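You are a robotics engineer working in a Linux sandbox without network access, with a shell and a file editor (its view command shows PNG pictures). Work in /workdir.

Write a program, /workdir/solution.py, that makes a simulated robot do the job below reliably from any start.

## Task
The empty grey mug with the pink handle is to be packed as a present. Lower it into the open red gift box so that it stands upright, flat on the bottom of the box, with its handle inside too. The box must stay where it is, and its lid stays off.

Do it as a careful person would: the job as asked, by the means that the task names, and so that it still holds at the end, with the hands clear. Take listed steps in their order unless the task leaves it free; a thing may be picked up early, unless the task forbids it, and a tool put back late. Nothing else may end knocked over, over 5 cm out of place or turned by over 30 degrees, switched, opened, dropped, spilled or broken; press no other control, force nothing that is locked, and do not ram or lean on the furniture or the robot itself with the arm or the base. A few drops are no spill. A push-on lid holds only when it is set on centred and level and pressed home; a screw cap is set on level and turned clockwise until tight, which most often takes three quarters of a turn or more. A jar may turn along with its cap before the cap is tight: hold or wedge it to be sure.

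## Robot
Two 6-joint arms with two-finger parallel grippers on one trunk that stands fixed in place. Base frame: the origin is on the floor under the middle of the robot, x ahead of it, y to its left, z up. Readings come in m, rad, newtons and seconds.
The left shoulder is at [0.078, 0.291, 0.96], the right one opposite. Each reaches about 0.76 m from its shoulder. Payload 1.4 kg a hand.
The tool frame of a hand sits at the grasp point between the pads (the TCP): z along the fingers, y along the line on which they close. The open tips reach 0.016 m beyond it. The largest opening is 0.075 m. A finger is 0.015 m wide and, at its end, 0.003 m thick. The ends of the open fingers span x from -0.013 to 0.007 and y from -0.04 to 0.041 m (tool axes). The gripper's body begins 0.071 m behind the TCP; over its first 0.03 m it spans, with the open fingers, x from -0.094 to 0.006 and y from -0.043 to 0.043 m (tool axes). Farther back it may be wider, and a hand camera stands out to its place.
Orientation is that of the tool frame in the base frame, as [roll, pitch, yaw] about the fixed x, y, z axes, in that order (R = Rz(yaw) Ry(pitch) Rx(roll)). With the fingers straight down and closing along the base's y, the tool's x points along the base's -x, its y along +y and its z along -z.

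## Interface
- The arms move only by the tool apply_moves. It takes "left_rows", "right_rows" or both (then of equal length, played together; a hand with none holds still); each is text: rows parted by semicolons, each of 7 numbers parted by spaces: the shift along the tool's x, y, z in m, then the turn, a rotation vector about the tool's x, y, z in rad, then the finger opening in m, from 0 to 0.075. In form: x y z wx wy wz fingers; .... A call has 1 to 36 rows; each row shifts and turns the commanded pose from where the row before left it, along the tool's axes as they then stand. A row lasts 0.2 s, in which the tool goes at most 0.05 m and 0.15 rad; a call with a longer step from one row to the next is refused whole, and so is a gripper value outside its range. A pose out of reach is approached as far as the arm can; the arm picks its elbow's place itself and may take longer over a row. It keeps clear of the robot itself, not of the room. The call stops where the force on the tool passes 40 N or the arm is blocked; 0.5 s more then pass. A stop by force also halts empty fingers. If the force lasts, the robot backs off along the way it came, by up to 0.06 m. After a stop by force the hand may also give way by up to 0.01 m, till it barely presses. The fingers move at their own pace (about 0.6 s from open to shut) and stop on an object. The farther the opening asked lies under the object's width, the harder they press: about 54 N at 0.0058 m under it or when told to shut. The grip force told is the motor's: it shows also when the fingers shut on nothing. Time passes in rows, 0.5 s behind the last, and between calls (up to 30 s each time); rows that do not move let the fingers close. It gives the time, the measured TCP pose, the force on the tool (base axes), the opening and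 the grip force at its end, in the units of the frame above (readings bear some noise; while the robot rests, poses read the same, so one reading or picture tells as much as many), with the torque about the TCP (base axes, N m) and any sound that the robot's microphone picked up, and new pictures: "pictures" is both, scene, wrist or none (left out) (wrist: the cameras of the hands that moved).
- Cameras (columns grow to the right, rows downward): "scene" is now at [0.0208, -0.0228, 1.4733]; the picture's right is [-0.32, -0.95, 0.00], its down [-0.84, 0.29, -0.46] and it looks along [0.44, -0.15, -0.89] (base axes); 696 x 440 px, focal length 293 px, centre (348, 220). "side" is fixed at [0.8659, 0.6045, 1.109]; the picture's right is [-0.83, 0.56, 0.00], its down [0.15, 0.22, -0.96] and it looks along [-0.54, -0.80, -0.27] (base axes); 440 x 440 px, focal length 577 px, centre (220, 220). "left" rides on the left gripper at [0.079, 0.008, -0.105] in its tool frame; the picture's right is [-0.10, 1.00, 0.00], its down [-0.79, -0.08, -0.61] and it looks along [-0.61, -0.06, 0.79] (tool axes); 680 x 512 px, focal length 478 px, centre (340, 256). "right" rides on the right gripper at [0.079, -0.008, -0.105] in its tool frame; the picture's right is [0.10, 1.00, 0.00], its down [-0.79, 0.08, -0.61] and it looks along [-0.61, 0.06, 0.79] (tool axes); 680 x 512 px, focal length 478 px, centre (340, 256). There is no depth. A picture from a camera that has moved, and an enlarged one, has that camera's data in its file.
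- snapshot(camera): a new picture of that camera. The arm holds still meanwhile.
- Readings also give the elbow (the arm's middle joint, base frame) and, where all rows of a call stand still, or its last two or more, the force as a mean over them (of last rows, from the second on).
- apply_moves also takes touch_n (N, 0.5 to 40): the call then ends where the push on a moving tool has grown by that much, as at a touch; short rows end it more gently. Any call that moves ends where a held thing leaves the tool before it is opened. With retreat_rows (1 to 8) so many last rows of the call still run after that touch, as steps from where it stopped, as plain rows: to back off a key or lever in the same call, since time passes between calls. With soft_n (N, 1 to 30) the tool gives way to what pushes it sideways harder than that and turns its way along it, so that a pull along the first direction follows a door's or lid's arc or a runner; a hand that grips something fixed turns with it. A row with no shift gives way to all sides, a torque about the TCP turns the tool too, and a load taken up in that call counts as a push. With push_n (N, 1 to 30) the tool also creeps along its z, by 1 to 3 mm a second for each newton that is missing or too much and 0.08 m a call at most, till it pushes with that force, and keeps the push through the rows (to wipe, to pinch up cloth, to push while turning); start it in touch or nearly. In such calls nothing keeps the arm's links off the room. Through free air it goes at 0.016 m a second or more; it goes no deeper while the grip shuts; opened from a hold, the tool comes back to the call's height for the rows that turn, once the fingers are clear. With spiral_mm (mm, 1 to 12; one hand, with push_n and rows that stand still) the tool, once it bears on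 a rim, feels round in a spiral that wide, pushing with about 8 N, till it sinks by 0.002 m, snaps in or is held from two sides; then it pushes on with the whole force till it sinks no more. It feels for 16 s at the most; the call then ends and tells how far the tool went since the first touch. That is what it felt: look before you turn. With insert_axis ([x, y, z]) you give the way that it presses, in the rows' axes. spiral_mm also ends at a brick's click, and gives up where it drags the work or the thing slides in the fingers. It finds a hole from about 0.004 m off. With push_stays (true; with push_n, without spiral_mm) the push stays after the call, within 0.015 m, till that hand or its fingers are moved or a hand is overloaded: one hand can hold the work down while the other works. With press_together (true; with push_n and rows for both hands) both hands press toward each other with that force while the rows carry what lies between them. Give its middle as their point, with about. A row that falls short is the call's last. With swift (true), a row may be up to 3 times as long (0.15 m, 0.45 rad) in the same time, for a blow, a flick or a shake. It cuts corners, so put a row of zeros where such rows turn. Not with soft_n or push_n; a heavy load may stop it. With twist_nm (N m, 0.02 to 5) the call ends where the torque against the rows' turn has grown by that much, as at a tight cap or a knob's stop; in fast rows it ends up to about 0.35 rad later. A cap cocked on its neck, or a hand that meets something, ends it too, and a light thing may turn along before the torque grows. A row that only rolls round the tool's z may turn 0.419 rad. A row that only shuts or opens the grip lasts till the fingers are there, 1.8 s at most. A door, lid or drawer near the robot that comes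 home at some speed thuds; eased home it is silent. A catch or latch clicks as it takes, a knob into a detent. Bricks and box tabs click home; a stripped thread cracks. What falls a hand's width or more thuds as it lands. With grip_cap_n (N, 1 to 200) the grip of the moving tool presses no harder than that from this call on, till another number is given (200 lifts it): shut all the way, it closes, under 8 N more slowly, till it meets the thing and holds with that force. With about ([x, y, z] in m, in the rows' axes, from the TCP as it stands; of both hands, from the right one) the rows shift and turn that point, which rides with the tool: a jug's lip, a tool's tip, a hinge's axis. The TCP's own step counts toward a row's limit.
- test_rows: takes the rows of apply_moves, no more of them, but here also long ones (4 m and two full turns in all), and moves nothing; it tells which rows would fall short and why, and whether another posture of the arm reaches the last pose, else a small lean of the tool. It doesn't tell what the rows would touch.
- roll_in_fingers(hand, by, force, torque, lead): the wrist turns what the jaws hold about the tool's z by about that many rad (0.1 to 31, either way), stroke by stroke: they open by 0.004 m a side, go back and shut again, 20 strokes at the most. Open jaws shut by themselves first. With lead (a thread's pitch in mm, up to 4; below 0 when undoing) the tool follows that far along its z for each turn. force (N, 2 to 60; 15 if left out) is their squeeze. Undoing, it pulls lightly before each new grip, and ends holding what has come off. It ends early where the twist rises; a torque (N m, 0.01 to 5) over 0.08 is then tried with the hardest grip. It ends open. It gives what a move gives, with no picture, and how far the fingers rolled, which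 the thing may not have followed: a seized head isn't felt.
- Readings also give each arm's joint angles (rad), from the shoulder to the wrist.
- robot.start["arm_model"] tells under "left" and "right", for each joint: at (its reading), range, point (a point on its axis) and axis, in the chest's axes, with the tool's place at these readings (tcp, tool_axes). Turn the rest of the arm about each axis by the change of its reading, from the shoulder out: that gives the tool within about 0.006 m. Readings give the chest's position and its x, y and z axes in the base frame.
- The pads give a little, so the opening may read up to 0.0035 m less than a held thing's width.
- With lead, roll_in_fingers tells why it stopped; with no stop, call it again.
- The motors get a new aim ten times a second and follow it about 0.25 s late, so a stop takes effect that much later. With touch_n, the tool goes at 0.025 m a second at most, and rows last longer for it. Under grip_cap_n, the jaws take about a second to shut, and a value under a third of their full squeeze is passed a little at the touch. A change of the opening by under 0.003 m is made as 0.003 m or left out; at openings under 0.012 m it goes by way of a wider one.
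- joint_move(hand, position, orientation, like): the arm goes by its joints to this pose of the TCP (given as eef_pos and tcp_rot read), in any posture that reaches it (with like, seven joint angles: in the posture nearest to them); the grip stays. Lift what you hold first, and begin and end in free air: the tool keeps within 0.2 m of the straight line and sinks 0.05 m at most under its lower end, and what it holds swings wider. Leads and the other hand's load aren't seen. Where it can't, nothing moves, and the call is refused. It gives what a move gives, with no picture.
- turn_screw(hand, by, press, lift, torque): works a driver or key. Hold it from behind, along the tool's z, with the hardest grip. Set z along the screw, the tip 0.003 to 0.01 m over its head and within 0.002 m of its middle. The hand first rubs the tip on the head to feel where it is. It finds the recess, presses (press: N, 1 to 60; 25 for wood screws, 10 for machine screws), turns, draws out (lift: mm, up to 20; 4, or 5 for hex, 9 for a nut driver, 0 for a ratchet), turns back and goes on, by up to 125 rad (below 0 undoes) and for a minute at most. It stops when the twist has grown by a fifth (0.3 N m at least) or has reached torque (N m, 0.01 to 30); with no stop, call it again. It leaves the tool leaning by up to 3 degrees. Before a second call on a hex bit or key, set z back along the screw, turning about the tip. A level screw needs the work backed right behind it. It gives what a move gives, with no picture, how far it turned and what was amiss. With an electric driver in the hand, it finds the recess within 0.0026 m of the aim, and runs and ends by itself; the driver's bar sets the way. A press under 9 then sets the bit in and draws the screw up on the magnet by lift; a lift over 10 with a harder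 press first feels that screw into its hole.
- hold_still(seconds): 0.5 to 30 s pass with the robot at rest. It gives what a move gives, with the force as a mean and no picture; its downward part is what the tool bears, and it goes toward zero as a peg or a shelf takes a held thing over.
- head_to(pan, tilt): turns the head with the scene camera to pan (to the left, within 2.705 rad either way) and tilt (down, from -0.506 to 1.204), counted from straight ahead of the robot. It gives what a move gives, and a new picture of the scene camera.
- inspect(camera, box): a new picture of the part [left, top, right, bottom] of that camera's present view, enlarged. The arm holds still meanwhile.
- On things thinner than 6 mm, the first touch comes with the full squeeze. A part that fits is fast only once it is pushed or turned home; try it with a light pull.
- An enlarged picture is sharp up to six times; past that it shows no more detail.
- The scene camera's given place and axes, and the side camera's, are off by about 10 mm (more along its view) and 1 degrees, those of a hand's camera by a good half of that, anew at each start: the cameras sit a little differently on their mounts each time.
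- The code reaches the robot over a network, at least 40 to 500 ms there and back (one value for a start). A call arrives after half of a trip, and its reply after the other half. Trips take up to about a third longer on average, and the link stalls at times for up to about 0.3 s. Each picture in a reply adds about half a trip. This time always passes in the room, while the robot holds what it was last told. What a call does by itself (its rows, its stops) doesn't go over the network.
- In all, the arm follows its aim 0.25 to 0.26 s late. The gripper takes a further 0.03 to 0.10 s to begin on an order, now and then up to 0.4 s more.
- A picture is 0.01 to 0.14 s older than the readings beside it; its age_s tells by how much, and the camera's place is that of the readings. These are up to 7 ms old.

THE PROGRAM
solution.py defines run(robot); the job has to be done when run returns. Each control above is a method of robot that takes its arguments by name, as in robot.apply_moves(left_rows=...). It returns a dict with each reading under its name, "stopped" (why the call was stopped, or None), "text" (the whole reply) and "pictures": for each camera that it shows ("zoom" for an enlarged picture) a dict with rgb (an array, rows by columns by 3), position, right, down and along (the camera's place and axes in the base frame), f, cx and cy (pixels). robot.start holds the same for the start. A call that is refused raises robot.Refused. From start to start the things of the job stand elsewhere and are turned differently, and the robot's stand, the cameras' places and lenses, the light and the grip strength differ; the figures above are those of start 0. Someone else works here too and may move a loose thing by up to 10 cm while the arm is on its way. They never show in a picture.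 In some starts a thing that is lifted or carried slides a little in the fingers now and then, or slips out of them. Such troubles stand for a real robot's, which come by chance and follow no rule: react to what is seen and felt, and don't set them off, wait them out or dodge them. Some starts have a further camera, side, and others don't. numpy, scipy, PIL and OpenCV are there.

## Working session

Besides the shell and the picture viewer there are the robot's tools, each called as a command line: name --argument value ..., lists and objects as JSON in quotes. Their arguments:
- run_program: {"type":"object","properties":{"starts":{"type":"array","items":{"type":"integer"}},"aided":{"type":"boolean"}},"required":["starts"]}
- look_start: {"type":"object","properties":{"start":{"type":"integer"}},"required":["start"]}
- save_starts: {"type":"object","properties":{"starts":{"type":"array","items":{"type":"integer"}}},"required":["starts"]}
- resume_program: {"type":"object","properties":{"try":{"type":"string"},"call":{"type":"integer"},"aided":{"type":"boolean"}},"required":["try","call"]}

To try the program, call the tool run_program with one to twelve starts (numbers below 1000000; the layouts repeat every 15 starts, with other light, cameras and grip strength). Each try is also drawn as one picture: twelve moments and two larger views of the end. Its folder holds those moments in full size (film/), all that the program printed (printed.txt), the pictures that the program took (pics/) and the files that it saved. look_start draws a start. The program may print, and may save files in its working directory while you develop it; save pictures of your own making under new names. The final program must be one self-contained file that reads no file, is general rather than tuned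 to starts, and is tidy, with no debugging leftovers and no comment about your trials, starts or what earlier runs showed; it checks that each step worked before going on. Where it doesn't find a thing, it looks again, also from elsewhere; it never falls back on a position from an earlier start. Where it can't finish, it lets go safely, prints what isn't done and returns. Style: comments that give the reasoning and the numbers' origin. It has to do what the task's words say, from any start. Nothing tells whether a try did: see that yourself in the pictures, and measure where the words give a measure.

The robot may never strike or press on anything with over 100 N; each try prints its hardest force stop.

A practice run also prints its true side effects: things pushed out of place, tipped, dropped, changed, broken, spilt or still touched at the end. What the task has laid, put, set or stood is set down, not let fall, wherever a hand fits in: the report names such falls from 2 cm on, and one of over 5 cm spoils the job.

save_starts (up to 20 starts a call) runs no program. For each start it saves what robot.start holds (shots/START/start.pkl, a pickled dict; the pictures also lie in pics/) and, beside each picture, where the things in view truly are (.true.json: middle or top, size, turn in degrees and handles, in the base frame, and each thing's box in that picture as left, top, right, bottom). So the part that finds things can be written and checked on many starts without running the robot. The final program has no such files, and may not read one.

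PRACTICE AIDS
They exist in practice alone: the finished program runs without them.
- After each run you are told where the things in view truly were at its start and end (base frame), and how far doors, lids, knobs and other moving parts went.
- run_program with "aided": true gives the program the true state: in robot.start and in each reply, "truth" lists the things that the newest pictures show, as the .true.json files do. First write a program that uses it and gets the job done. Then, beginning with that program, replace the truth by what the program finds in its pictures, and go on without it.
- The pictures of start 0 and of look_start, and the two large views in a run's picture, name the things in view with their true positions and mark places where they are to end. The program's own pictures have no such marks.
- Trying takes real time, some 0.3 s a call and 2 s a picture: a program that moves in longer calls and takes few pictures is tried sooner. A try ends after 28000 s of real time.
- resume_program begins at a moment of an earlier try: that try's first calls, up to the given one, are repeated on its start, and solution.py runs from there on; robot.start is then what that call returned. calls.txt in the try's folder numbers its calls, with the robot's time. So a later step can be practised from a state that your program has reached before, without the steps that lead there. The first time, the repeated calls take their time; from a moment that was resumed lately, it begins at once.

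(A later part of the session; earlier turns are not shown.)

```bash
cd /workdir && cat src/30_arm.py src/40_plan.py
```

```text
# ---------------------------------------------------------------------------
# The arms.  All goals are true poses, in the frame that the head camera sets;
# each arm keeps how its true pose differs from its reading.
# ---------------------------------------------------------------------------
OPEN = 0.075
POINTING_DOWN = np.diag([-1.0, 1.0, -1.0])
JOINT_STIFFNESS = (80.0, 80.0, 10.0)    # N m/rad of shoulder, elbow and wrist, from their sag under a load


class Trouble(Exception):
    """A step did not work as planned."""


def tool_axes(azimuth, tilt):
    """Fingers `tilt` from straight down towards `azimuth`, closing level across that way."""
    return turn(azimuth * UP) @ turn((0, -tilt, 0)) @ POINTING_DOWN


def between(a, b, share):
    return Pose(a.p + share * (b.p - a.p), turn(share * turn_vector(b.R @ a.R.T)) @ a.R)


class Link:
    """The robot, with its newest readings."""

    def __init__(self, robot):
        self.robot, self.now = robot, dict(robot.start)

    def call(self, name, **arguments):
        try:
            reply = getattr(self.robot, name)(**arguments)
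        except self.robot.Refused as refusal:
            raise Trouble("%s was refused (%s)" % (name, refusal))
        self.now.update(reply)
        return reply

    def picture(self, camera):
        return Picture(self.call("snapshot", camera=camera)["pictures"][camera])


class Arm:
    def __init__(self, link, side):
        self.link, self.side = link, side
        self.sign = 1 if side == "left" else -1
        self.opening = OPEN
        self.mount = None               # the camera in the tool frame
        self.forget()
        start = link.robot.start
        model = start["arm_model"][side]
        base, shoulder, _, elbow, wrist, swivel, roll = np.array(model["point"]) + start["chest position"]
        tool = Pose(np.add(model["tcp"], start["chest position"]), np.array(model["tool_axes"]).T)
        self.base = np.r_[base[:2], shoulder[2]]
        self.shoulder_out = np.linalg.norm(shoulder - self.base)
        self.upper, self.fore = np.linalg.norm(elbow - shoulder), np.linalg.norm(wrist - elbow)
        # The last two axes cross in one point, which lies in the arm's upright plane.
        axes = np.array(model["axis"][5:7]).T
        cross = swivel + axes[:, 0] * np.linalg.lstsq(axes, roll - swivel, rcond=None)[0][0]
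        self.cross, self.neck = tool.inward(cross), np.linalg.norm(cross - wrist)

    def reading(self):
        now = self.link.now
        return Pose(now[self.side + "_eef_pos"],
                    Rotation.from_euler("xyz", now[self.side + "_tcp_rot"]).as_matrix())

    def pose(self):
        return self.reading() @ self.error

    def width(self):
        return self.link.now[self.side + "_grip_width"]

    def joints_at(self, reading):
        """Shoulder and wrist joint for this tool pose, and the unit vector along the neck."""
        cross = reading.outward(self.cross)
        out = unit((cross - self.base) * (1, 1, 0))
        neck = unit(out * (out @ reading.R[:, 2]) + UP * reading.R[2, 2])
        return self.base + self.shoulder_out * out, cross - self.neck * neck, neck

    def spare_reach(self, pose):
        """How far (m) the arm could stretch beyond this pose; below zero if it can't get there."""
        shoulder, wrist, neck = self.joints_at(pose @ self.error.inv())
        span = np.linalg.norm(wrist - shoulder)
        spare = self.upper + self.fore - span
        if spare > 0:
            fold = np.arccos(np.clip((span ** 2 + self.fore ** 2 - self.upper ** 2) / (2 * span * self.fore), -1, 1))
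            forearm = np.arcsin((wrist[2] - shoulder[2]) / span) - fold
            bend = forearm - np.arctan2(neck[2], neck @ unit((wrist - self.base) * (1, 1, 0)))
            if bend > 98 * DEG:             # the wrist's range ends 102 degrees down from the forearm
                return -0.01
        return spare

    def screens(self, girth=0.022):
        """What this arm hides from the other cameras, with links of this half width."""
        shoulder, wrist, _ = self.joints_at(self.reading())
        elbow, joint = np.array(self.link.now[self.side + "_elbow"]), block(*[(-girth, girth)] * 3)
        return [(self.pose(), hand_solids(self.width()) + [solid(STALK), solid(HOUSING)]),
                (upright(np.zeros(3), 0), [solid(np.vstack([joint + end, joint + elbow])) for end in (wrist, shoulder)])]

    def rows(self, goals, step, opening):
        """Rows from where the tool is read to be through these goals, in straight lines."""
        rows, here = [], self.reading()
        for goal in goals:
            goal = goal @ self.error.inv()
            swing = turn_vector(here.R.T @ goal.R)
            count = int(max(np.linalg.norm(goal.p - here.p) / step, np.linalg.norm(swing) / (3 * step))) + 1
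            for i in range(count):
                shift = (goal.p - here.p) / count @ between(here, goal, i / count).R
                rows.append(" ".join("%.5f" % v for v in (*shift, *swing / count, opening)))
            here = goal
        return rows

    def play(self, rows, **options):
        for i in range(0, len(rows), 36):
            reply = self.link.call("apply_moves", **{self.side + "_rows": "; ".join(rows[i:i + 36])}, **options)
            if reply["stopped"]:
                raise Trouble("the %s arm was stopped (%s)" % (self.side, reply["stopped"]))

    def move(self, *goals, step=0.035, **options):
        """Go through the goals, `step` m a row."""
        self.play(self.rows(goals, step, self.opening), **options)

    def settle(self, goal, within=0.002, tries=3):
        """The soft joints come to rest some mm off: make up for that."""
        for _ in range(tries):
            here = self.pose()
            if np.linalg.norm(goal.p - here.p) < within and np.linalg.norm(turn_vector(goal.R @ here.R.T)) < DEG:
                break
            self.move(goal, step=0.01)

    def braced(self, goal, weight, at):
        """The goal to ask for so that the arm ends at `goal` while it takes up `weight` (N,
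        below zero to give it off) that hangs at the point `at`."""
        shoulder, wrist, _ = self.joints_at(self.reading())
        axis = np.cross(unit((wrist - self.base) * (1, 1, 0)), UP)
        shift, swing = np.zeros(3), np.zeros(3)
        for joint, stiffness in zip((shoulder, self.link.now[self.side + "_elbow"], wrist), JOINT_STIFFNESS):
            bend = axis * (np.cross(at - joint, weight * UP) @ axis) / stiffness
            shift, swing = shift + np.cross(bend, goal.p - joint), swing + bend
        return Pose(goal.p + shift, turn(swing) @ goal.R)

    def grip(self, opening, **options):
        self.opening = opening
        self.play(["0 0 0 0 0 0 %.4f" % opening] * 3, **options)

    def measure_mount(self):
        """The dark fingers vanish against anything dark: then turn to another background."""
        parked, fits = self.pose(), []
        for swing in (0, 0.4, -0.3):
            if swing:
                self.move(parked.turned(self.sign * swing * UP, parked.p))
            picture = self.link.picture(self.side)
            fits.append(find_mount(picture, self.reading().inv() @ picture.told, self.width()))
            if fits[-1][0] > 0.85:
                break
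        self.mount = max(fits, key=lambda found: found[0])[1]

    def camera(self, doubts, screens):
        """A new picture of the hand's camera, expected where the hand is believed to be."""
        picture = self.link.picture(self.side)
        return Camera(self.pose() @ self.mount, doubts, [picture], screens,
                      own=(self.mount.inv(), hand_solids(self.width())))

    def learn(self, seen, in_hand):
        """Something that rides at `in_hand` was seen at `seen`: that tells where the hand is."""
        self.error = self.reading().inv() @ seen @ in_hand.inv()

    def forget(self):
        self.error = Pose(np.zeros(3), np.eye(3))       # true pose = reading @ error

    def azimuth_to(self, point):
        return np.arctan2(point[1] - self.base[1], point[0] - self.base[0])

    def park(self, wider=0.0):
        """Beside the head camera's view of the table, with the light floor behind the open fingers."""
        goal = Pose((0.23 - 0.6 * wider, self.sign * (0.45 + wider), 1.0), tool_axes(self.sign * 1.45, 0))
        if np.linalg.norm(self.pose().p - goal.p) > 0.04:
            self.opening = OPEN
            self.move(goal)


# ---------------------------------------------------------------------------
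# Planning.  The mug is wider than the hand opens, so it is pinched by its wall.
# The arms reach it only with the hand tilted; the fingers then close across the
# arm's direction, on the mug's left or right side, which also leaves the hand
# above the box.  How the hand is turned at each end sets the handle into a
# corner of the box, the only place where it has room to spare.
# ---------------------------------------------------------------------------
FINGER_TIP = np.array([0.0065, 0, 0.017])       # the lowest point of a tilted pad
APPROACH_OPENING = 0.045            # 20 mm of play on each side of the wall
RELEASE_OPENING = 0.020             # 5 mm a side more than a pinch reads
CARRY_HEIGHT = BOX_H + 0.036        # of the mug's foot: clears the box after a slide in the fingers
LOW_HEIGHT = 0.025                  # of the foot, while the mug is only moved across the table
TILTS = np.arange(20, 69, 4) * DEG  # beyond that the palm comes down to the box's rim
SWINGS = np.arange(-32, 33, 4) * DEG            # of the hand, away from its arm's own direction
NO_WAY = 1000.0                     # the cost of what can't be done


def grip_on(side, tilt):
    """The tool's pose on a mug whose x is the hand's azimuth; `side` is 1 on its left."""
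    # The pad spans a chord of the wall.  Deeper than this, the chord is so long that the
    # pinch wedges itself loose; and it pushes the mug unless its middle is abreast of the axis.
    depth = np.interp(tilt / DEG, (36, 52, 68), (0.030, 0.023, 0.017))
    ahead = (depth * np.tan(tilt) - 0.012 * np.cos(tilt) + 0.001) / 2
    R = tool_axes(0, tilt)
    return Pose((ahead, side * MUG_BORE, MUG_H - depth) - R @ FINGER_TIP, R)


def hand_azimuth(tool):
    pointing = tool.R[:, 2] - tool.R[:, 0]          # at any tilt, one of the two points ahead
    return np.arctan2(pointing[1], pointing[0])


def finger_points(opening):
    """The backs of both fingers along their two edges, in the tool frame."""
    behind = np.linspace(-0.017, 0.05, 14)
    thickness = np.interp(behind, (-0.017, 0.0097, 0.0217, 0.05), (0.002, 0.0067, 0.012, 0.025))
    far_edge = np.interp(behind, (-0.017, -0.0078, 0.0097, 0.05), (-0.004, -0.0131, -0.0245, -0.06))
    return np.vstack([np.c_[x, side * (opening / 2 + thickness), -behind]
                      for x in (np.full(14, 0.0075), far_edge) for side in (-1, 1)])


# The lowest parts of a tilted hand behind its fingers: the camera and the palm's front edge.
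HAND_POINTS = np.vstack([block((0.076, 0.089, 0.102), (-0.022, 0, 0.022), (-0.135, -0.109)),
                         block((0.012,), (-0.05, -0.025, 0, 0.025, 0.05), (-0.055, -0.095))])
HANDLE_POINTS = handle_line(np.linspace(0, 6, 19))[0]
MUG_POINTS = np.vstack([MUG_R * heading(np.arange(0, 360, 7.5) * DEG)]
                       + [HANDLE_POINTS + HANDLE_TUBE * heading(a * DEG) for a in range(-90, 91, 45)])


def gap_to_box(points, box):
    """How far the nearest of these points stays from the outside of the box."""
    local = box.inward(points)
    return np.maximum(abs(local[:, :2]).max(1) - BOX_OUT, local[:, 2] - BOX_H).min()


def lowered_points(held):
    """All that goes below the box's rim, in the frame of a mug held at `held`."""
    fingers = held.inward(finger_points(RELEASE_OPENING))
    return np.vstack([MUG_POINTS, fingers[fingers[:, 2] < BOX_H - BOX_FLOOR + 0.005]])


def seat(box, yaw, points):
    """Where a mug with this yaw stands best in the box, and the play it then has each way."""
    flat = (points @ turn((yaw - box.yaw) * UP).T)[:, :2]
    low, high = flat.min(0), flat.max(0)
    return upright(box.outward(np.r_[-(low + high) / 2, BOX_FLOOR]), yaw), BOX_ROOM - (high - low).max() / 2


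def shortfall(value, least, ample):
    """The cost of a margin: none from `ample` on, 10 at `least`, no way under that."""
    return NO_WAY if value < least else 10 * max(0.0, (ample - value) / (ample - least)) ** 2


def reach_cost(arm, tool, lift, least):
    return shortfall(min(arm.spare_reach(tool), arm.spare_reach(tool.shifted(lift * UP))), least, 0.045)


def swing_cost(swing):
    """Turned sideways, the camera behind the hand comes near whatever stands beside."""
    return (swing / (20 * DEG)) ** 2


def best_seat(arm, held, box, lift=CARRY_HEIGHT, least_spare=0.015):
    """The cheapest way to stand a mug held like this in the box: (cost, the mug's pose)."""
    points = lowered_points(held)
    straight = arm.azimuth_to(box.p) - hand_azimuth(held.inv())
    best = (NO_WAY, None)
    for swing in SWINGS:
        mug, play = seat(box, straight + swing, points)
        cost = swing_cost(swing) + 2 * shortfall(play, 0.005, 0.014)
        if cost < best[0]:
            tool = mug @ held.inv()
            cost += (reach_cost(arm, tool, lift, least_spare)
                     + shortfall(gap_to_box(tool.outward(HAND_POINTS), box), 0.008, 0.02))
            if cost < best[0]:
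                best = (cost, mug)
    return best


def grasps(arms, mug, box, lift):
    """All ways to take the mug and raise it by `lift`, cheapest first: (cost, arm, held)."""
    found, fingers = [], finger_points(APPROACH_OPENING)
    for arm, side, tilt, swing in itertools.product(arms, (-1, 1), TILTS, SWINGS):
        tool = upright(mug.p, arm.azimuth_to(mug.p) + swing) @ grip_on(side, tilt)
        # A steep hand pinches deeper and keeps its camera high; one on the mug's outer
        # side hides less from the head.
        cost = (swing_cost(swing) + (max(tilt - 36 * DEG, 0) / (9 * DEG)) ** 2 + (side != arm.sign)
                + reach_cost(arm, tool, lift, 0.015))
        if cost < NO_WAY:
            held = tool.inv() @ mug
            to_handle = np.linalg.norm(held.outward(HANDLE_POINTS)[:, None] - fingers, axis=2).min()
            hand = tool.outward(np.vstack([fingers, HAND_POINTS]))
            cost += shortfall(to_handle - HANDLE_TUBE, 0.008, 0.018) + shortfall(gap_to_box(hand, box), 0.008, 0.025)
            if cost < NO_WAY:
                found.append((cost, arm, held))
    return sorted(found, key=lambda way: way[0])


def best_packing(arms, mug, box):
    """The cheapest way to take the mug and stand it in the box: (cost, arm, held)."""
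    best = (NO_WAY, None, None)
    for cost, arm, held in grasps(arms, mug, box, CARRY_HEIGHT):
        if cost >= best[0]:
            break
        cost += best_seat(arm, held, box)[0]
        if cost < best[0]:
            best = (cost, arm, held)
    return best


def staging_places(arms, mug, box, table):
    """Free places for the mug, the best first: within easy reach of the arm nearest the box."""
    packer = min(arms, key=lambda arm: np.linalg.norm(arm.base - box.p))
    steps = np.arange(-0.18, 0.181, 0.015)
    places = mug.p + block(steps, steps, (0,))
    ways = mug.p + np.linspace(0, 1, 25)[:, None, None] * (places - mug.p)
    # The handle sweeps 78 mm round the place; on the way, the foot's 40 mm must be clear.
    free = (table.room_at(places) > 0.075) & (table.room_at(ways).min(0) > min(0.045, 0.8 * table.room_at(mug.p)))
    # Within 0.52 m the arm reaches with ease; within 0.18 m of the box the hand has little room.
    cost = (np.maximum(np.linalg.norm((places - packer.base)[:, :2], axis=1), 0.52)
            + 2 * np.maximum(0.18 - np.linalg.norm(places - box.p, axis=1), 0)
            + 0.15 * np.linalg.norm(places - mug.p, axis=1))
    return places[free][np.argsort(cost[free])]


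def best_staging(arms, mug, box, table):
    """The cheapest way to stand the mug somewhere else and pack it from there:
    (cost of both, arm, held, the mug's new pose)."""
    best, tried = (NO_WAY, None, None, None), []
    takes = grasps(arms, mug, box, LOW_HEIGHT)
    for place in staging_places(arms, mug, box, table):
        if len(tried) == 5 or any(np.linalg.norm(place - other) < 0.035 for other in tried):
            continue
        tried.append(place)
        for swing in (0, -20 * DEG, 20 * DEG):
            moves = []
            for cost, arm, held in takes[:40]:
                staged = upright(place, arm.azimuth_to(place) + swing - hand_azimuth(held.inv()))
                moves.append((cost + swing_cost(swing) + reach_cost(arm, staged @ held.inv(), LOW_HEIGHT, 0.015)
                              + passing_cost(held, mug, staged, box), arm, held, staged))
            cost, arm, held, staged = min(moves, key=lambda move: move[0], default=best)
            if 0.5 * cost < best[0] and cost < NO_WAY:      # half: a low carry asks less of the grip
                cost = 0.5 * cost + best_packing(arms, staged, box)[0]
                if cost < best[0]:
                    best = (cost, arm, held, staged)
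    return best


def passing_cost(held, start, end, box):
    """For how near mug and hand come to the box on a low way between these poses of the mug."""
    points = np.vstack([MUG_POINTS, held.inward(np.vstack([finger_points(RELEASE_OPENING), HAND_POINTS]))])
    gap = min(gap_to_box(between(start, end, share).outward(points), box) for share in (0.25, 0.5, 0.75, 1))
    return shortfall(gap, 0.012, 0.03)


def rising_place(held, mug, end, box, table):
    """How far the mug can be carried low on its way to `end`, over free table and up to
    5 cm from the box.  Should it slip there, it doesn't fall far."""
    place, room = mug, min(0.06, 0.8 * table.room_at(mug.p))
    for share in np.arange(0.05, 1, 0.05):
        pose = between(mug, upright(np.r_[end.p[:2], mug.p[2]], end.yaw), share)
        if (table.room_at(pose.p) < room or gap_to_box(pose.outward(MUG_POINTS), box) < 0.05
                or passing_cost(held, mug, pose, box) > 3):
            break
        place = pose
    return place


def lookout(arm, target, head):
    """Where this arm holds its camera to see the target from as far beside the head as it can,
    or None."""
    best, heads_view = (0, None), unit(target - head)
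    # Look through the middle of the open fingers, 15 mm past their tips.
    gap = unit(np.array([0.0, 0.0, 0.032]) - arm.mount.p)
    ahead = tool_axes(0, 0) @ gap
    for azimuth, slope, distance in itertools.product(np.arange(-120, 121, 6) * DEG, np.arange(16, 41, 8) * DEG,
                                                      np.arange(0.4, 0.8, 0.04)):
        R = tool_axes(azimuth, 90 * DEG - slope - np.arctan2(ahead[0], -ahead[2]))
        view = R @ gap
        tool = Pose(target - distance * view - R @ arm.mount.p, R)
        merit = np.linalg.norm(np.cross(view, heads_view)) / distance
        if (merit > best[0] and arm.sign * np.cross(view, heads_view)[2] > 0
                and abs(wrap(azimuth - arm.azimuth_to(tool.p))) < 70 * DEG
                and tool.p[2] > TABLE_Z + 0.21 and 0.025 < arm.spare_reach(tool) < 0.3):
            best = (merit, tool)
    return best[1]
```

```bash
cd /workdir && cat src/50_job.py
```

```text
# ---------------------------------------------------------------------------
# The job.
# ---------------------------------------------------------------------------
MUG_WEIGHT = 3.4                    # N, from the force readings with and without it
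HEAD_VIEWS = [(-0.1, 0.87, 0.0), (-0.5, 0.8, 0.1), (0.35, 0.8, 0.1)]     # pan, tilt, arms wider by
COMFORTABLE = 14.0                  # a plan up to this cost is carried out as it is
ROUNDS = 12
# Heights of the foot over the box's floor at which the mug is measured and centred again.
CHECK_HEIGHTS = (BOX_H + 0.02, BOX_H + 0.002, 0.06, 0.022)
# How the mug may have swung in the fingers, the least first.
LEANS = [np.zeros(3)] + [ring * 5 * DEG * heading(k * 60 * DEG / ring) for ring in (1, 2, 3) for k in range(6 * ring)]


def level(v):
    return unit(v * (1, 1, 0))


def still(thing):
    """The thing as something to measure a camera by."""
    return Body(thing, doubt(FIXED, FIXED), thing.marks, thing.solids)


def find_camera(camera, thing, reach):
    """Put a hand's camera where it sees the thing as its picture shows it, which may be `reach` m
    beside where it is expected.  Returns how well it fits."""
    middle, metres, radians = thing.outward(thing.middle), camera.doubt[0], camera.doubt[3]

    def starts():
        lock_on(camera, thing, camera, reach, along_sight(
            camera, thing, np.linspace(-3, 3, 9) * metres, np.linspace(-1.5, 1.5, 5) * radians))
        yield
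        # Locking on leaves the direction from which the thing is seen as it was.
        locked = camera.pose()
        for orbit in np.vstack([k * radians * heading(np.arange(4) * 90 * DEG) for k in (0.75, 1.5)]):
            camera.put(locked.turned(locked.R @ orbit, middle))
            yield

    return best_fit([camera], [thing], starts(), np.minimum(NARROWING, reach / 4))


def find_held(cameras, mug, box):
    """Put the held mug where the cameras see it: near where the hand should have it, or else
    up to 3 cm away and swung in the fingers.  Returns how well it fits."""
    def starts():
        for reach, leans, tries in ((0.009, LEANS[:7], 3), (0.03, LEANS, 5)):
            body = Body(mug.expected, mug.doubt, body_marks, [MUG_SOLID])
            for pose in likely_poses(cameras, body, reach, leans, [box])[:tries]:
                body.put(pose)
                fit(cameras, [box, body], NARROWING[2:6])
                yaw, pink = handle_yaw(cameras, body, [box], 36 * DEG)
                mug.put(body @ upright(np.zeros(3), yaw if pink > 3 else 0.0))
                yield
            mug.doubt = mug.doubt * 3

    return best_fit(cameras, [box, mug], starts(), NARROWING[2:])


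class Job:
    def __init__(self, robot):
        self.link = Link(robot)
        self.arms = [Arm(self.link, side) for side in ("left", "right")]
        self.eye = self.wide = None     # the head camera's fitted pose and its whole view
        self.box = self.mug = None
        self.arm = self.held = None     # the arm at work and the mug's pose in its hand
        self.holding, self.stagings = False, 0
        self.watcher = None             # the other arm, while its camera looks on

    # --- the head camera ---------------------------------------------------
    def zoom(self, point, radius):
        middle = self.wide.project(self.eye, point)
        half = radius * self.wide.f / np.linalg.norm(point - self.eye.p)
        low = np.clip(middle - half, 0, self.wide.size - 20)
        high = np.clip(middle + half, low + 20, self.wide.size)
        reply = self.link.call("inspect", camera="scene", box=[int(v) for v in (*low, *high)])
        return Picture(reply["pictures"]["zoom"])

    def head(self, *pictures, doubts=doubt(FIXED, FIXED), **masking):
        return Camera(self.eye, doubts, pictures, [s for arm in self.arms for s in arm.screens(**masking)])

    def look_at_both(self, mug):
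        return self.zoom((mug.p + self.box.p) / 2 + 0.05 * UP, np.linalg.norm(mug.p - self.box.p) / 2 + 0.1)

    def check_unmoved(self, picture, name, thing, other):
        """Someone may have moved the thing since the survey.  Only what the arms can't hide counts."""
        share, count = agreement(self.head(picture, girth=0.055), thing, [other])
        if share < 0.35 and count > 40:
            raise Trouble("the %s is no longer where it was" % name)

    def find_box(self):
        """The box and an enlarged picture of it, or None twice."""
        known = [self.box.pose()] if self.box else []
        for guess in known + box_guesses(self.eye, self.wide, TABLE_Z):
            camera = self.head(self.zoom(guess.p + 0.05 * UP, 0.13))
            box = box_body(guess, [0.03, 0.03, 0.015, 0.02, 0.02, 0.3])
            lock_on(camera, box, box, 0.02)
            fit([camera], [box], (0.01, 0.008) + NARROWING)
            share, count = agreement(camera, box)
            if share > 0.65 and count > 60:
                return box, camera.pictures[0]
        return None, None

    def find_mug(self, box, box_picture):
        """The mug, in the box or on the table, and an enlarged picture of it, or None twice."""
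        for guess in [None] + mug_guesses(self.eye, self.wide, TABLE_Z):
            camera = self.head(box_picture if guess is None else self.zoom(guess.p + 0.05 * UP, 0.1))
            mug = Body(guess or box.shifted(BOX_FLOOR * UP), [0.03, 0.03, 0.015, 0.02, 0.02, FIXED],
                       body_marks, [MUG_SOLID])
            lock_on(camera, mug, mug, 0.03, others=[box])
            fit([camera], [mug, still(box)], (0.006,) + NARROWING)
            share, count = agreement(camera, mug, [box])
            if share > 0.7 and count > 75:
                yaw, pink = handle_yaw([camera], mug, [box])
                if pink > 1:            # the pen pot has the mug's size, but no handle
                    return mug_body(mug @ upright(np.zeros(3), yaw), mug.doubt), camera.pictures[0]
        return None, None

    def survey(self):
        """Find box and mug, with the arms out of the way.  That both stand level also
        corrects the head camera's told pose, which is good to 10 mm and a degree."""
        for pan, tilt, wider in HEAD_VIEWS:
            for arm in self.arms:
                arm.park(wider)
                if arm.mount is None:
                    arm.measure_mount()
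            self.wide = Picture(self.link.call("head_to", pan=pan, tilt=tilt)["pictures"]["scene"])
            self.eye = self.wide.told
            box, box_picture = self.find_box()
            mug, mug_picture = self.find_mug(box, box_picture) if box else (None, None)
            if mug:
                break
        else:
            raise Trouble("I can't find the mug standing upright" if box else "I can't find the box")
        inside = abs(box.inward(mug.p)[:2]).max() < BOX_OUT + MUG_R - 0.01
        box.expected, box.doubt = upright(np.r_[box.p[:2], TABLE_Z], box.yaw), standing(0.05, 0.0005, 0.5)
        mug.expected = upright(np.r_[mug.p[:2], TABLE_Z + inside * BOX_FLOOR], mug.yaw)
        mug.doubt = [0.05, 0.05, 0.01, 0.1, 0.1, 0.5] if inside else standing(0.05, 0.0005, 0.5)
        camera = self.head(*{id(p): p for p in (box_picture, mug_picture)}.values(), doubts=doubt(0.01, DEG))
        fit([camera], [box, mug])
        self.eye, self.box, self.mug = camera.pose(), box, mug

    def packed(self):
        """Upright, down on the floor (a mug on its handle would be 15 mm higher), all inside."""
        mug = self.box.inv() @ self.mug
        return (mug.lean < 4 * DEG and mug.p[2] < BOX_FLOOR + 0.008
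                and abs(mug.outward(MUG_POINTS)[:, :2]).max() < BOX_ROOM + 0.003)

    # --- taking the mug ----------------------------------------------------
    def locate_hand(self, reach, doubts, pivot=None):
        """Find the hand from the standing mug in its camera.  Tells whether that worked."""
        camera = self.arm.camera(doubts, [(self.box, BOX_SOLIDS), (self.mug, [HANDLE_SOLID])])
        camera.pivot = pivot
        if find_camera(camera, Body(self.mug, doubt(FIXED, FIXED), body_marks), reach) < 0.72:
            return False
        self.arm.learn(camera.pose(), self.arm.mount)
        return True

    def approach(self, over):
        """Come near this pose over the mug's wall, and find out where the hand really is."""
        arm, back, across = self.arm, -heading(hand_azimuth(over)), over.R[:, 1]
        # The camera has to see the rim as an oval, so from 35 mm above it and not looking up.
        dip = max(np.arccos(-over.R[2, 2]) - 56 * DEG, 4 * DEG)
        close_by = over.turned(dip * across, over.p).shifted(0.025 * level(self.mug.p - over.p) + 0.02 * back)
        close_by = close_by.shifted(max(self.mug.p[2] + MUG_H + 0.035 - (close_by @ arm.mount).p[2], 0) * UP)
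        stand_off = close_by.shifted(0.09 * back + 0.022 * UP)
        arm.move(stand_off.shifted(0.06 * UP), stand_off)
        picture = self.look_at_both(self.mug)
        self.check_unmoved(picture, "mug", self.mug, self.box)
        self.check_unmoved(picture, "box", self.box, self.mug)
        # The readings can be 35 mm and 7 degrees off, enough to lose the mug from the picture's edge.
        if not self.locate_hand(0.05, doubt(0.015, 4 * DEG)):
            arm.move(stand_off.turned(14 * DEG * across, stand_off.p))
            if not self.locate_hand(0.06, doubt(0.015, 5 * DEG)):
                arm.forget()
                raise Trouble("the hand's camera doesn't find the mug")
            arm.move(stand_off)
            self.locate_hand(0.03, doubt(0.008, 2 * DEG))
        # A round mug looks the same from all sides: the hand may still be turned about the
        # spot where it saw the mug.  That shows once it has moved.
        spot = arm.pose().inward(self.mug.p + MUG_H * UP)
        arm.move(stand_off, close_by, step=0.02)
        if not self.locate_hand(0.02, [0.002] * 3 + [0.5 * DEG, 0.5 * DEG, 4 * DEG], arm.pose().outward(spot)):
            raise Trouble("the mug is no longer under the hand")

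    def take(self, arm, held):
        self.arm, self.held, arm.opening = arm, held, APPROACH_OPENING
        grasp = self.mug @ held.inv()
        over = grasp.shifted((self.mug.p + (MUG_H + 0.022) * UP - grasp.outward(FINGER_TIP)) * UP)
        self.approach(over)
        arm.settle(over)
        arm.move(grasp, step=0.01)
        arm.settle(grasp)
        if np.linalg.norm(arm.pose().p - grasp.p) > 0.006:
            raise Trouble("the fingers don't get down over the mug's wall")
        arm.grip(0.0)
        for higher in (0.002, 0.004):
            if arm.width() > 0.0096:    # the pads sit askew or too deep, and would work loose
                arm.grip(RELEASE_OPENING)
                arm.settle(grasp.shifted(higher * UP), within=0.0015)
                arm.grip(0.0)
        self.held, self.holding = arm.pose().inv() @ self.mug, True
        self.check_grip()

    def check_grip(self):
        if not 0.002 < self.arm.width() < 0.016:    # flat pads on the curved 4 mm wall read 4 to 12 mm
            raise Trouble("the fingers don't hold the mug's wall")

    def in_hand(self):
        return self.arm.pose() @ self.held

    def lift(self):
        """Off the table: without bracing, the weight would bend the arm and drag the mug by 2 cm."""
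        arm = self.arm
        arm.move(arm.braced(arm.pose().shifted(0.025 * UP), MUG_WEIGHT, self.in_hand().p), step=0.008)

    def carry(self, mug):
        """Up to this pose's height, then across.  The arm is never sent down first: its
        joints would then rest on their friction and sink by up to 2 cm on the way."""
        for _ in range(4):
            short = mug.p[2] - self.in_hand().p[2]
            if short > 0.003:
                self.arm.move(self.arm.pose().shifted(short * UP), step=0.015)
            self.check_grip()
            if mug.p[2] - self.in_hand().p[2] < 0.005:
                break
        else:
            raise Trouble("the arm doesn't get the mug high enough")
        self.arm.move(mug.shifted(max(self.in_hand().p[2] - mug.p[2], 0) * UP) @ self.held.inv(), step=0.018)
        self.check_grip()

    # --- watching the held mug ---------------------------------------------
    def post_watcher(self):
        """The head can't tell near from far to a few mm; the free hand's camera, from the side, can."""
        watcher = next(arm for arm in self.arms if arm is not self.arm)
        post = lookout(watcher, self.box.p + 0.11 * UP, self.eye.p)
        if post is None:
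            return
        self.watcher = watcher
        for reach in (0.1, 0.02):       # the first look shows how far off the hand points
            watcher.move(post)
            camera = watcher.camera(doubt(0.015, 4 * DEG), self.arm.screens() + [(self.in_hand(), [MUG_SOLID])])
            if find_camera(camera, still(self.box), reach) < 0.65:
                watcher.forget()
                raise Trouble("the free hand's camera doesn't find the box")
            watcher.learn(camera.pose(), watcher.mount)

    def watch(self):
        """Measure the held mug and the box, and from the mug, where the hand is."""
        mug = mug_body(self.in_hand(), doubt(0.006, 3 * DEG))
        box = box_body(self.box, standing(0.005, FIXED, 2 * DEG))
        cameras = [self.head(self.look_at_both(mug))]
        if self.watcher:
            cameras.append(self.watcher.camera(doubt(0.003, 0.5 * DEG), self.arm.screens()))
        if find_held(cameras, mug, box) < 0.55:
            raise Trouble("I can't see the mug in the hand")
        self.check_unmoved(cameras[0].pictures[0], "box", box, mug)
        # The hand's camera has told how the hand is turned, so a turn of the mug is a swing
        # in the fingers; a shift of the pinched spot is put down to the arm.
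        hand = Pose(mug.outward(self.held.inv().p), self.arm.pose().R)
        self.box, self.held = box, hand.inv() @ mug
        self.arm.learn(mug, self.held)

    # --- setting it down ---------------------------------------------------
    def steer(self, mug):
        """Bring the held mug to this pose, up or down in short steps that each mend the last."""
        arm, goal, stalls = self.arm, mug @ self.held.inv(), 0
        while abs(above := arm.pose().p[2] - goal.p[2]) > 0.012:
            arm.move(goal.shifted((above - np.copysign(0.012, above)) * UP), step=0.006)
            stalls = stalls + 1 if abs(arm.pose().p[2] - goal.p[2]) > abs(above) - 0.003 else 0
            if stalls > 3:                          # friction accounts for 25 mm of lost travel at most
                raise Trouble("something is in the mug's way")
        arm.settle(goal, within=0.0015, tries=4)
        self.check_grip()

    def set_down(self, mug, highest):
        """Feel for the ground, which is `highest` over this pose at most, hand the weight over
        to it, and let go."""
        arm, goal, stalls = self.arm, mug @ self.held.inv(), 0
        for _ in range(40):
            height = arm.pose().p[2] - goal.p[2]
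            arm.move(goal.shifted((height - 0.005) * UP), step=0.005)
            stalls = stalls + 1 if arm.pose().p[2] - goal.p[2] > height - 0.0015 else 0
            if stalls >= (2 if height < 0.008 else 7):
                break
        else:
            raise Trouble("I feel no ground under the mug")
        if height > highest:
            raise Trouble("something stops the mug on its way down")
        # Two stalled steps have given off a third of the weight; with most of the rest
        # off too, the arm doesn't spring up when the fingers open.
        rest = goal.shifted((arm.pose().p[2] - goal.p[2]) * UP)
        arm.move(arm.braced(rest, -0.5 * MUG_WEIGHT, mug.p), step=0.005)
        self.let_go()

    def let_go(self):
        self.arm.grip(RELEASE_OPENING)
        self.holding = False
        self.arm.move(self.arm.pose().shifted(0.06 * UP), step=0.01)

    def choose_yaw(self, lift):
        cost, mug = best_seat(self.arm, self.held, self.box, lift, least_spare=0.004)
        if cost >= NO_WAY:
            raise Trouble("held like this, the mug doesn't go into the box")
        return mug.yaw

    def pack(self, arm, held, table):
        self.take(arm, held)
        yaw = self.choose_yaw(CARRY_HEIGHT)
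        goal = seat(self.box, yaw, lowered_points(self.held))[0]
        beside = rising_place(self.held, self.mug, goal, self.box, table)
        self.lift()
        if np.linalg.norm(beside.p - self.mug.p) > 0.03:
            self.carry(beside.shifted(LOW_HEIGHT * UP))
        self.carry(goal.shifted((CARRY_HEIGHT - BOX_FLOOR) * UP))
        self.post_watcher()
        self.watch()
        yaw = self.choose_yaw(CHECK_HEIGHTS[0])
        for height in CHECK_HEIGHTS:
            for _ in range(4):
                goal, play = seat(self.box, yaw, lowered_points(self.held))
                self.steer(goal.shifted(height * UP))
                self.watch()
                mug, points = self.box.inv() @ self.in_hand(), lowered_points(self.held)
                if (BOX_ROOM - abs(mug.outward(points)[:, :2]).max() > min(0.008, 0.6 * play)
                        and mug.lean < 3 * DEG):
                    break
            else:
                raise Trouble("the mug won't stay centred over the box")
        self.set_down(seat(self.box, yaw, points)[0], 0.015)

    def stage(self, arm, held, staged):
        """Stand the mug where it can be packed from."""
        self.take(arm, held)
        self.lift()
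        self.carry(staged.shifted(LOW_HEIGHT * UP))
        self.set_down(staged, 0.035)
        self.stagings += 1

    # --- all together ------------------------------------------------------
    def put_back(self):
        """Stand the mug where it was taken from."""
        here = self.in_hand()
        if np.linalg.norm((here.p - self.mug.p)[:2]) > 0.02:
            height = LOW_HEIGHT
            if passing_cost(self.held, self.mug, upright(np.r_[here.p[:2], TABLE_Z], here.yaw), self.box) >= NO_WAY:
                height = CARRY_HEIGHT
                if here.p[2] < TABLE_Z + BOX_H:
                    self.steer(here.shifted((TABLE_Z + BOX_H - here.p[2]) * UP))
            self.carry(self.mug.shifted(max(height, self.in_hand().p[2] - TABLE_Z + 0.01) * UP))
        if self.in_hand().p[2] > self.mug.p[2] + 0.03:
            self.steer(self.mug.shifted(0.02 * UP))
        self.set_down(self.mug, np.inf)

    def withdraw(self):
        """Both hands empty, then up, back and away from the things."""
        if self.watcher:
            self.watcher.park()
            self.watcher = None
        if self.holding and self.arm.width() > 0.002:
            self.put_back()
        if self.arm:
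            self.holding, self.arm.opening = False, max(self.arm.opening, RELEASE_OPENING)
            hand = self.arm.pose()
            clear = hand.shifted(max(TABLE_Z + MUG_H + 0.045 - hand.p[2], 0) * UP)
            self.arm.move(clear, step=0.01)
            self.arm.move(clear.shifted(-0.1 * level(hand.p - self.arm.base) + 0.06 * UP))
            self.arm.park()
            self.arm = None

    def advance(self):
        """Pack the mug or, if that would stretch the arm or cramp the hand, move it to a better place."""
        cost, arm, held = best_packing(self.arms, self.mug, self.box)
        table = TableMap(self.head(self.zoom(self.mug.p, TableMap.SPAN)), self.mug, self.box)
        if cost > COMFORTABLE:
            staged_cost, *staging = best_staging(self.arms, self.mug, self.box, table)
            if staged_cost + 3 + 8 * self.stagings < min(cost, NO_WAY):     # each move must pay better
                return self.stage(*staging)
        if cost >= NO_WAY:
            raise Trouble("neither arm can take the mug and reach the box with it")
        self.pack(arm, held, table)


def run(robot):
    job, reason = Job(robot), "the mug doesn't stand in the box"
    for rounds_left in range(ROUNDS, -1, -1):
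        try:
            job.withdraw()
            job.survey()
            if job.packed():
                print("Done: the mug stands in the box, handle inside, and the hands are clear.")
                return
            if rounds_left:
                job.advance()
        except Trouble as trouble:
            reason = str(trouble)
            print("Starting over: %s." % reason)
    print("Not done: the mug is not packed (%s)." % reason)
```

```bash
cd /workdir && ls runs/013_start43 | head -80; cat dev/hook.py; sed -n 260,272p src/20_vision.py
```

```text
calls.txt
detail.txt
dumps.pkl
film
film.png
fit001_find_box.jpg
fit002_find_mug.jpg
fit003_find_mug.jpg
fit004_survey.jpg
fit005_locate_hand.jpg
fit006_locate_hand.jpg
fit007_find_box.jpg
fit008_find_mug.jpg
fit009_find_mug.jpg
fit010_survey.jpg
fit011_locate_hand.jpg
fit012_locate_hand.jpg
fit013_find_box.jpg
fit014_find_mug.jpg
fit015_find_mug.jpg
fit016_survey.jpg
fit017_locate_hand.jpg
fit018_locate_hand.jpg
fit019_post_watcher.jpg
fit020_post_watcher.jpg
fit021_watch.jpg
fit022_watch.jpg
fit023_watch.jpg
fit024_watch.jpg
fit025_watch.jpg
fit026_find_box.jpg
fit027_find_mug.jpg
fit028_survey.jpg
fit029_find_box.jpg
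fit030_find_mug.jpg
fit031_survey.jpg
fit032_find_box.jpg
fit033_find_mug.jpg
fit034_survey.jpg
fit035_find_box.jpg
fit036_find_mug.jpg
fit037_survey.jpg
fit038_find_box.jpg
fit039_find_mug.jpg
fit040_survey.jpg
fit041_find_box.jpg
fit042_find_mug.jpg
fit043_survey.jpg
fit044_find_box.jpg
fit045_find_mug.jpg
fit046_survey.jpg
fit047_find_box.jpg
fit048_find_mug.jpg
fit049_survey.jpg
fit050_find_box.jpg
fit051_find_mug.jpg
fit052_survey.jpg
fit053_find_box.jpg
fit054_find_mug.jpg
fit055_survey.jpg
log.pkl
pics
printed.txt
solution.py
table010.png
table028.png
table031.png
table034.png
table037.png
table040.png
table043.png
table046.png
table049.png
table052.png


# ======================= development hook =======================
import pickle as _pk, time as _tm, traceback as _tb
def _r(x,k=1e3,n=1): return np.round(np.asarray(x,float)*k,n).tolist()
class _Rec:
    def __init__(s,robot): s._r=robot; s.log=[]; s.start=robot.start; s.Refused=robot.Refused
    def __getattr__(s,n):
        f=getattr(s._r,n)
        def g(**k):
            r=f(**k); s.log.append((n,k,r))
            if r.get('stopped') or 'sound' in r.get('text','') : print('   !!',len(s.log),n,r.get('stopped'),[l for l in r['text'].split('\n') if 'sound' in l or 'stop' in l])
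            return r
        return g
_S={'n':0,'fits':[]}
import builtins as _bi
_det=open('detail.txt','w')
def print(*a):
    _bi.print(*a,file=_det,flush=True); t=str(a[0])
    if not t.startswith(('fit',' >','  ##','   !!')): _bi.print(*[str(x)[:150] if 'Traceback' not in t else x for x in a])
def _draw(cam,things,pic):
    im=pic.rgb[...,::-1].copy()
    for t in things:
        _,u,n,K=visible_marks(cam,pic,t,things)
        if not len(u): continue
        w=max(0.0009*pixels_per_metre(cam,pic,t),1.5); off,st=find_edges(pic,u,n,K,w)
        for p,o,s in zip(u,off,st): cv2.circle(im,tuple(np.round(p*8).astype(int)),9,(0,255,0) if s>3 and abs(o)<=w else (255,0,255),-1,cv2.LINE_AA,3)
    return im
_fit=fit
def fit(cameras,things,*a,**k):
    import sys
    _fit(cameras,things,*a,**k); who=sys._getframe(1).f_code.co_name; 
    if who in('best_fit','starts','find_mount'): return
    _report(cameras,things,who)
def _report(cameras,things,who):
    _S['n']+=1
    ims=[_draw(c,things,p) for c in cameras for p in c.pictures]; H=max(i.shape[0] for i in ims)
    cv2.imwrite('fit%03d_%s.jpg'%(_S['n'],who),np.hstack([np.pad(i,((0,H-i.shape[0]),(0,0),(0,0))) for i in ims]),[1,90])
    s='fit%03d c%d %s'%(_S['n'],len(_S['rec'].log),who)
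    for t in things:
        s+=' | '+' '.join('%.2f/%d'%agreement(c,t,things) for c in cameras)
        if t.doubt[0]>1e-5: s+=' p%s y%.0f l%.1f d%s'%(_r(t.p),t.yaw/DEG,t.lean/DEG,_r(t.p-t.expected.p))
    for c in cameras:
        if c.doubt[0]>1e-5: s+=' | cam%s %s'%(_r(c.p-c.expected.p,n=0),_r(turn_vector(c.R@c.expected.R.T),1/DEG))
    print(s)
_bf=best_fit
def best_fit(cameras,things,*a):
    import sys
    r=_bf(cameras,things,*a); _report(cameras,things,sys._getframe(3).f_code.co_name); return r
_fm=find_mount
def find_mount(p,told,o):
    r=_fm(p,told,o); print('fit mount %.2f'%r[0],_r(r[1].p-told.p)); return r
def _wrap(cls,name,after=None):
    f=getattr(cls,name)
    def g(self,*a,**k):
        try: r=f(self,*a,**k)
        except Trouble as e: print('  ##',name,'trouble:',e); raise
        if after: after(self,r,*a,**k)
        return r
    setattr(cls,name,g)
def _truth(link): return [(t['name'][-3:],t['centre'],t['yaw'],t['tilt'],t['foot_top_z'][0]) for t in link.now.get('truth',[]) if t['name'] in('mug','gift box') and 'centre' in t]
def _true(link):
    T={t['name']:t for t in link.now.get('truth',[]) if 'centre' in t}
    if 'mug' not in T or 'gift box' not in T: return ''
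    m,b=T['mug'],T['gift box']; w=(m['yaw']+20)*DEG
    M=upright(np.array(m['centre'])-.0192*heading(w-20*DEG+12*DEG)*0-.0192*heading(w-17*DEG),w); B=upright(b['centre'],b['yaw']*DEG)
    return 'TRUE mug %s y%.0f tilt %s foot %.0f box %s y%.0f clear %.0f'%(_r(m['centre'][:2],n=0),m['yaw'],m['tilt'],m['foot_top_z'][0]*1e3-750,_r(b['centre'][:2],n=0),b['yaw'],(BOX_ROOM-abs((B.inv()@M).outward(MUG_POINTS)[:,:2]).max())*1e3)
def _state(tag):
    def f(j,r,*a,**k):
        if j.arm is None or j.held is None: print(' >',tag); return
        m=j.in_hand(); b=j.box.inv()@m
        print(' >',tag,'c%d t%.0f'%(len(_S['rec'].log),j.link.now['clock']),'mug',_r(m.p,n=0),'inbox',_r(b.p),'yaw %.0f lean %.1f'%(b.yaw/DEG,b.lean/DEG),'w %.1f'%(j.arm.width()*1e3),'Fz',j.link.now[j.arm.side+'_wrist_force'][2],'spare %.0f'%(j.arm.spare_reach(j.arm.pose())*1e3),*(['off',_r(m.p-a[0].p)] if a and isinstance(a[0],Pose) else []),_true(j.link))
    return f
for _n in('take','lift','carry','steer','let_go','watch'): _wrap(Job,_n,_state(_n))
_wrap(Job,'survey',lambda j,r:print(' > survey packed',j.packed(),*_truth(j.link)))
_bs=best_staging
def best_staging(arms,mug,box,table):
    r=_bs(arms,mug,box,table); im=cv2.cvtColor(np.clip(table.room*2500,0,255).astype(np.uint8),cv2.COLOR_GRAY2BGR); im[table.room==0]=(0,0,255)
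    for q in staging_places(arms,mug,box,table): cv2.circle(im,tuple(((q[:2]-table.corner)/table.CELL).astype(int)),0,(0,160,0),-1)
    if r[1]:
        cv2.circle(im,tuple(((r[3].p[:2]-table.corner)/table.CELL).astype(int)),13,(255,0,0),1); G=mug@r[2].inv()
        print(' > staging cost %.1f %s tilt %.0f to'%(r[0],r[1].side,np.arccos(-G.R[2,2])/DEG),_r(r[3].p),'%.0f'%(r[3].yaw/DEG))
    else: print(' > no staging')
    cv2.imwrite('table%03d.png'%_S['n'],cv2.resize(im.transpose(1,0,2)[::-1,::-1],None,fx=2.5,fy=2.5))
    return r
_rp=rising_place
def rising_place(held,mug,end,box,table):
    r=_rp(held,mug,end,box,table); print(' > rise after %.0f of %.0f mm, room %.0f -> %.0f'%(np.linalg.norm(r.p-mug.p)*1e3,np.linalg.norm(end.p-mug.p)*1e3,table.room_at(mug.p)*1e3,table.room_at(r.p)*1e3)); return r
_bp=best_packing
def best_packing(arms,mug,box):
    import sys
    c,a,held=_bp(arms,mug,box)
    if a and sys._getframe(1).f_code.co_name!='best_staging':
        G=mug@held.inv(); az=np.arctan2(G.R[1,2],G.R[0,2]); c2,m=best_seat(a,held,box)
        print(' > plan cost %.1f %s side %d tilt %.0f swing %.0f handle %.0f play %.1f'%(c,a.side,np.sign(np.cross(heading(az),G.p-mug.p)[2]),np.arccos(-G.R[2,2])/DEG,(az-a.azimuth_to(mug.p))/DEG,wrap(mug.yaw-az)/DEG,seat(box,m.yaw,lowered_points(held))[1]*1e3))
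    return c,a,held
def _ser(x):
    if isinstance(x,Camera): return ('cam',x.p,x.R,x.doubt,[dict(rgb=p.rgb,f=p.f,cx=p.centre[0]+.5,cy=p.centre[1]+.5,position=p.told.p,right=p.told.R[:,0],down=p.told.R[:,1],along=p.told.R[:,2]) for p in x.pictures],[(q.p,q.R,s) for q,s in x.screens],(x.own[0].p,x.own[0].R,x.own[1]) if x.own else None,x.pivot)
    if isinstance(x,Body): return ('body',x.p,x.R,x.doubt,x.marks.__name__)
    if isinstance(x,Pose): return ('pose',x.p,x.R)
    if isinstance(x,list) and x and isinstance(x[0],Pose): return ('list',[_ser(y) for y in x])
    return ('raw',x)
_S['dumps']=[]
def _dump(name):
    f=globals()[name]
    def g(*a):
        T=[r['truth'] for _,_,r in _S['rec'].log if r.get('truth')]
        _S['dumps'].append((name,len(_S['rec'].log),[_ser(x) for x in a],T[-2:])); return f(*a)
    globals()[name]=g
for _n in('find_camera','find_held'): _dump(_n)
_run=run
def run(robot):
    rec=_S['rec']=_Rec(robot); t=_tm.process_time()
    try: _run(rec)
    except Exception: print(_tb.format_exc())
    finally:
        _pk.dump((rec.start,[(n,k,{a:b for a,b in r.items() if a!='pictures' or n=='head_to'}) for n,k,r in rec.log]),open('log.pkl','wb')); _pk.dump(_S['dumps'],open('dumps.pkl','wb')); print('calls',len(rec.log),'cpu %.0f'%(_tm.process_time()-t))
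    merit = np.where(peak, np.sqrt(abs(here)) * np.exp(-0.5 * (steps / reach) ** 2), 0)
    at = np.arange(len(pixels)), merit.argmax(1)
    between = 0.25 * (before[at] - after[at]) / np.minimum(before[at] - 2 * here[at] + after[at], -1e-6)
    found = merit[at] > 0
    return np.where(found, steps[at[1]] + between, 0), np.where(found, here[at], 0)


def pixels_per_metre(camera, picture, thing):
    return picture.f / max(camera.inward(thing.outward(thing.middle))[2], 0.05)


NARROWING = (0.006, 0.005, 0.004, 0.003, 0.002, 0.0015, 0.0012, 0.0012)
```

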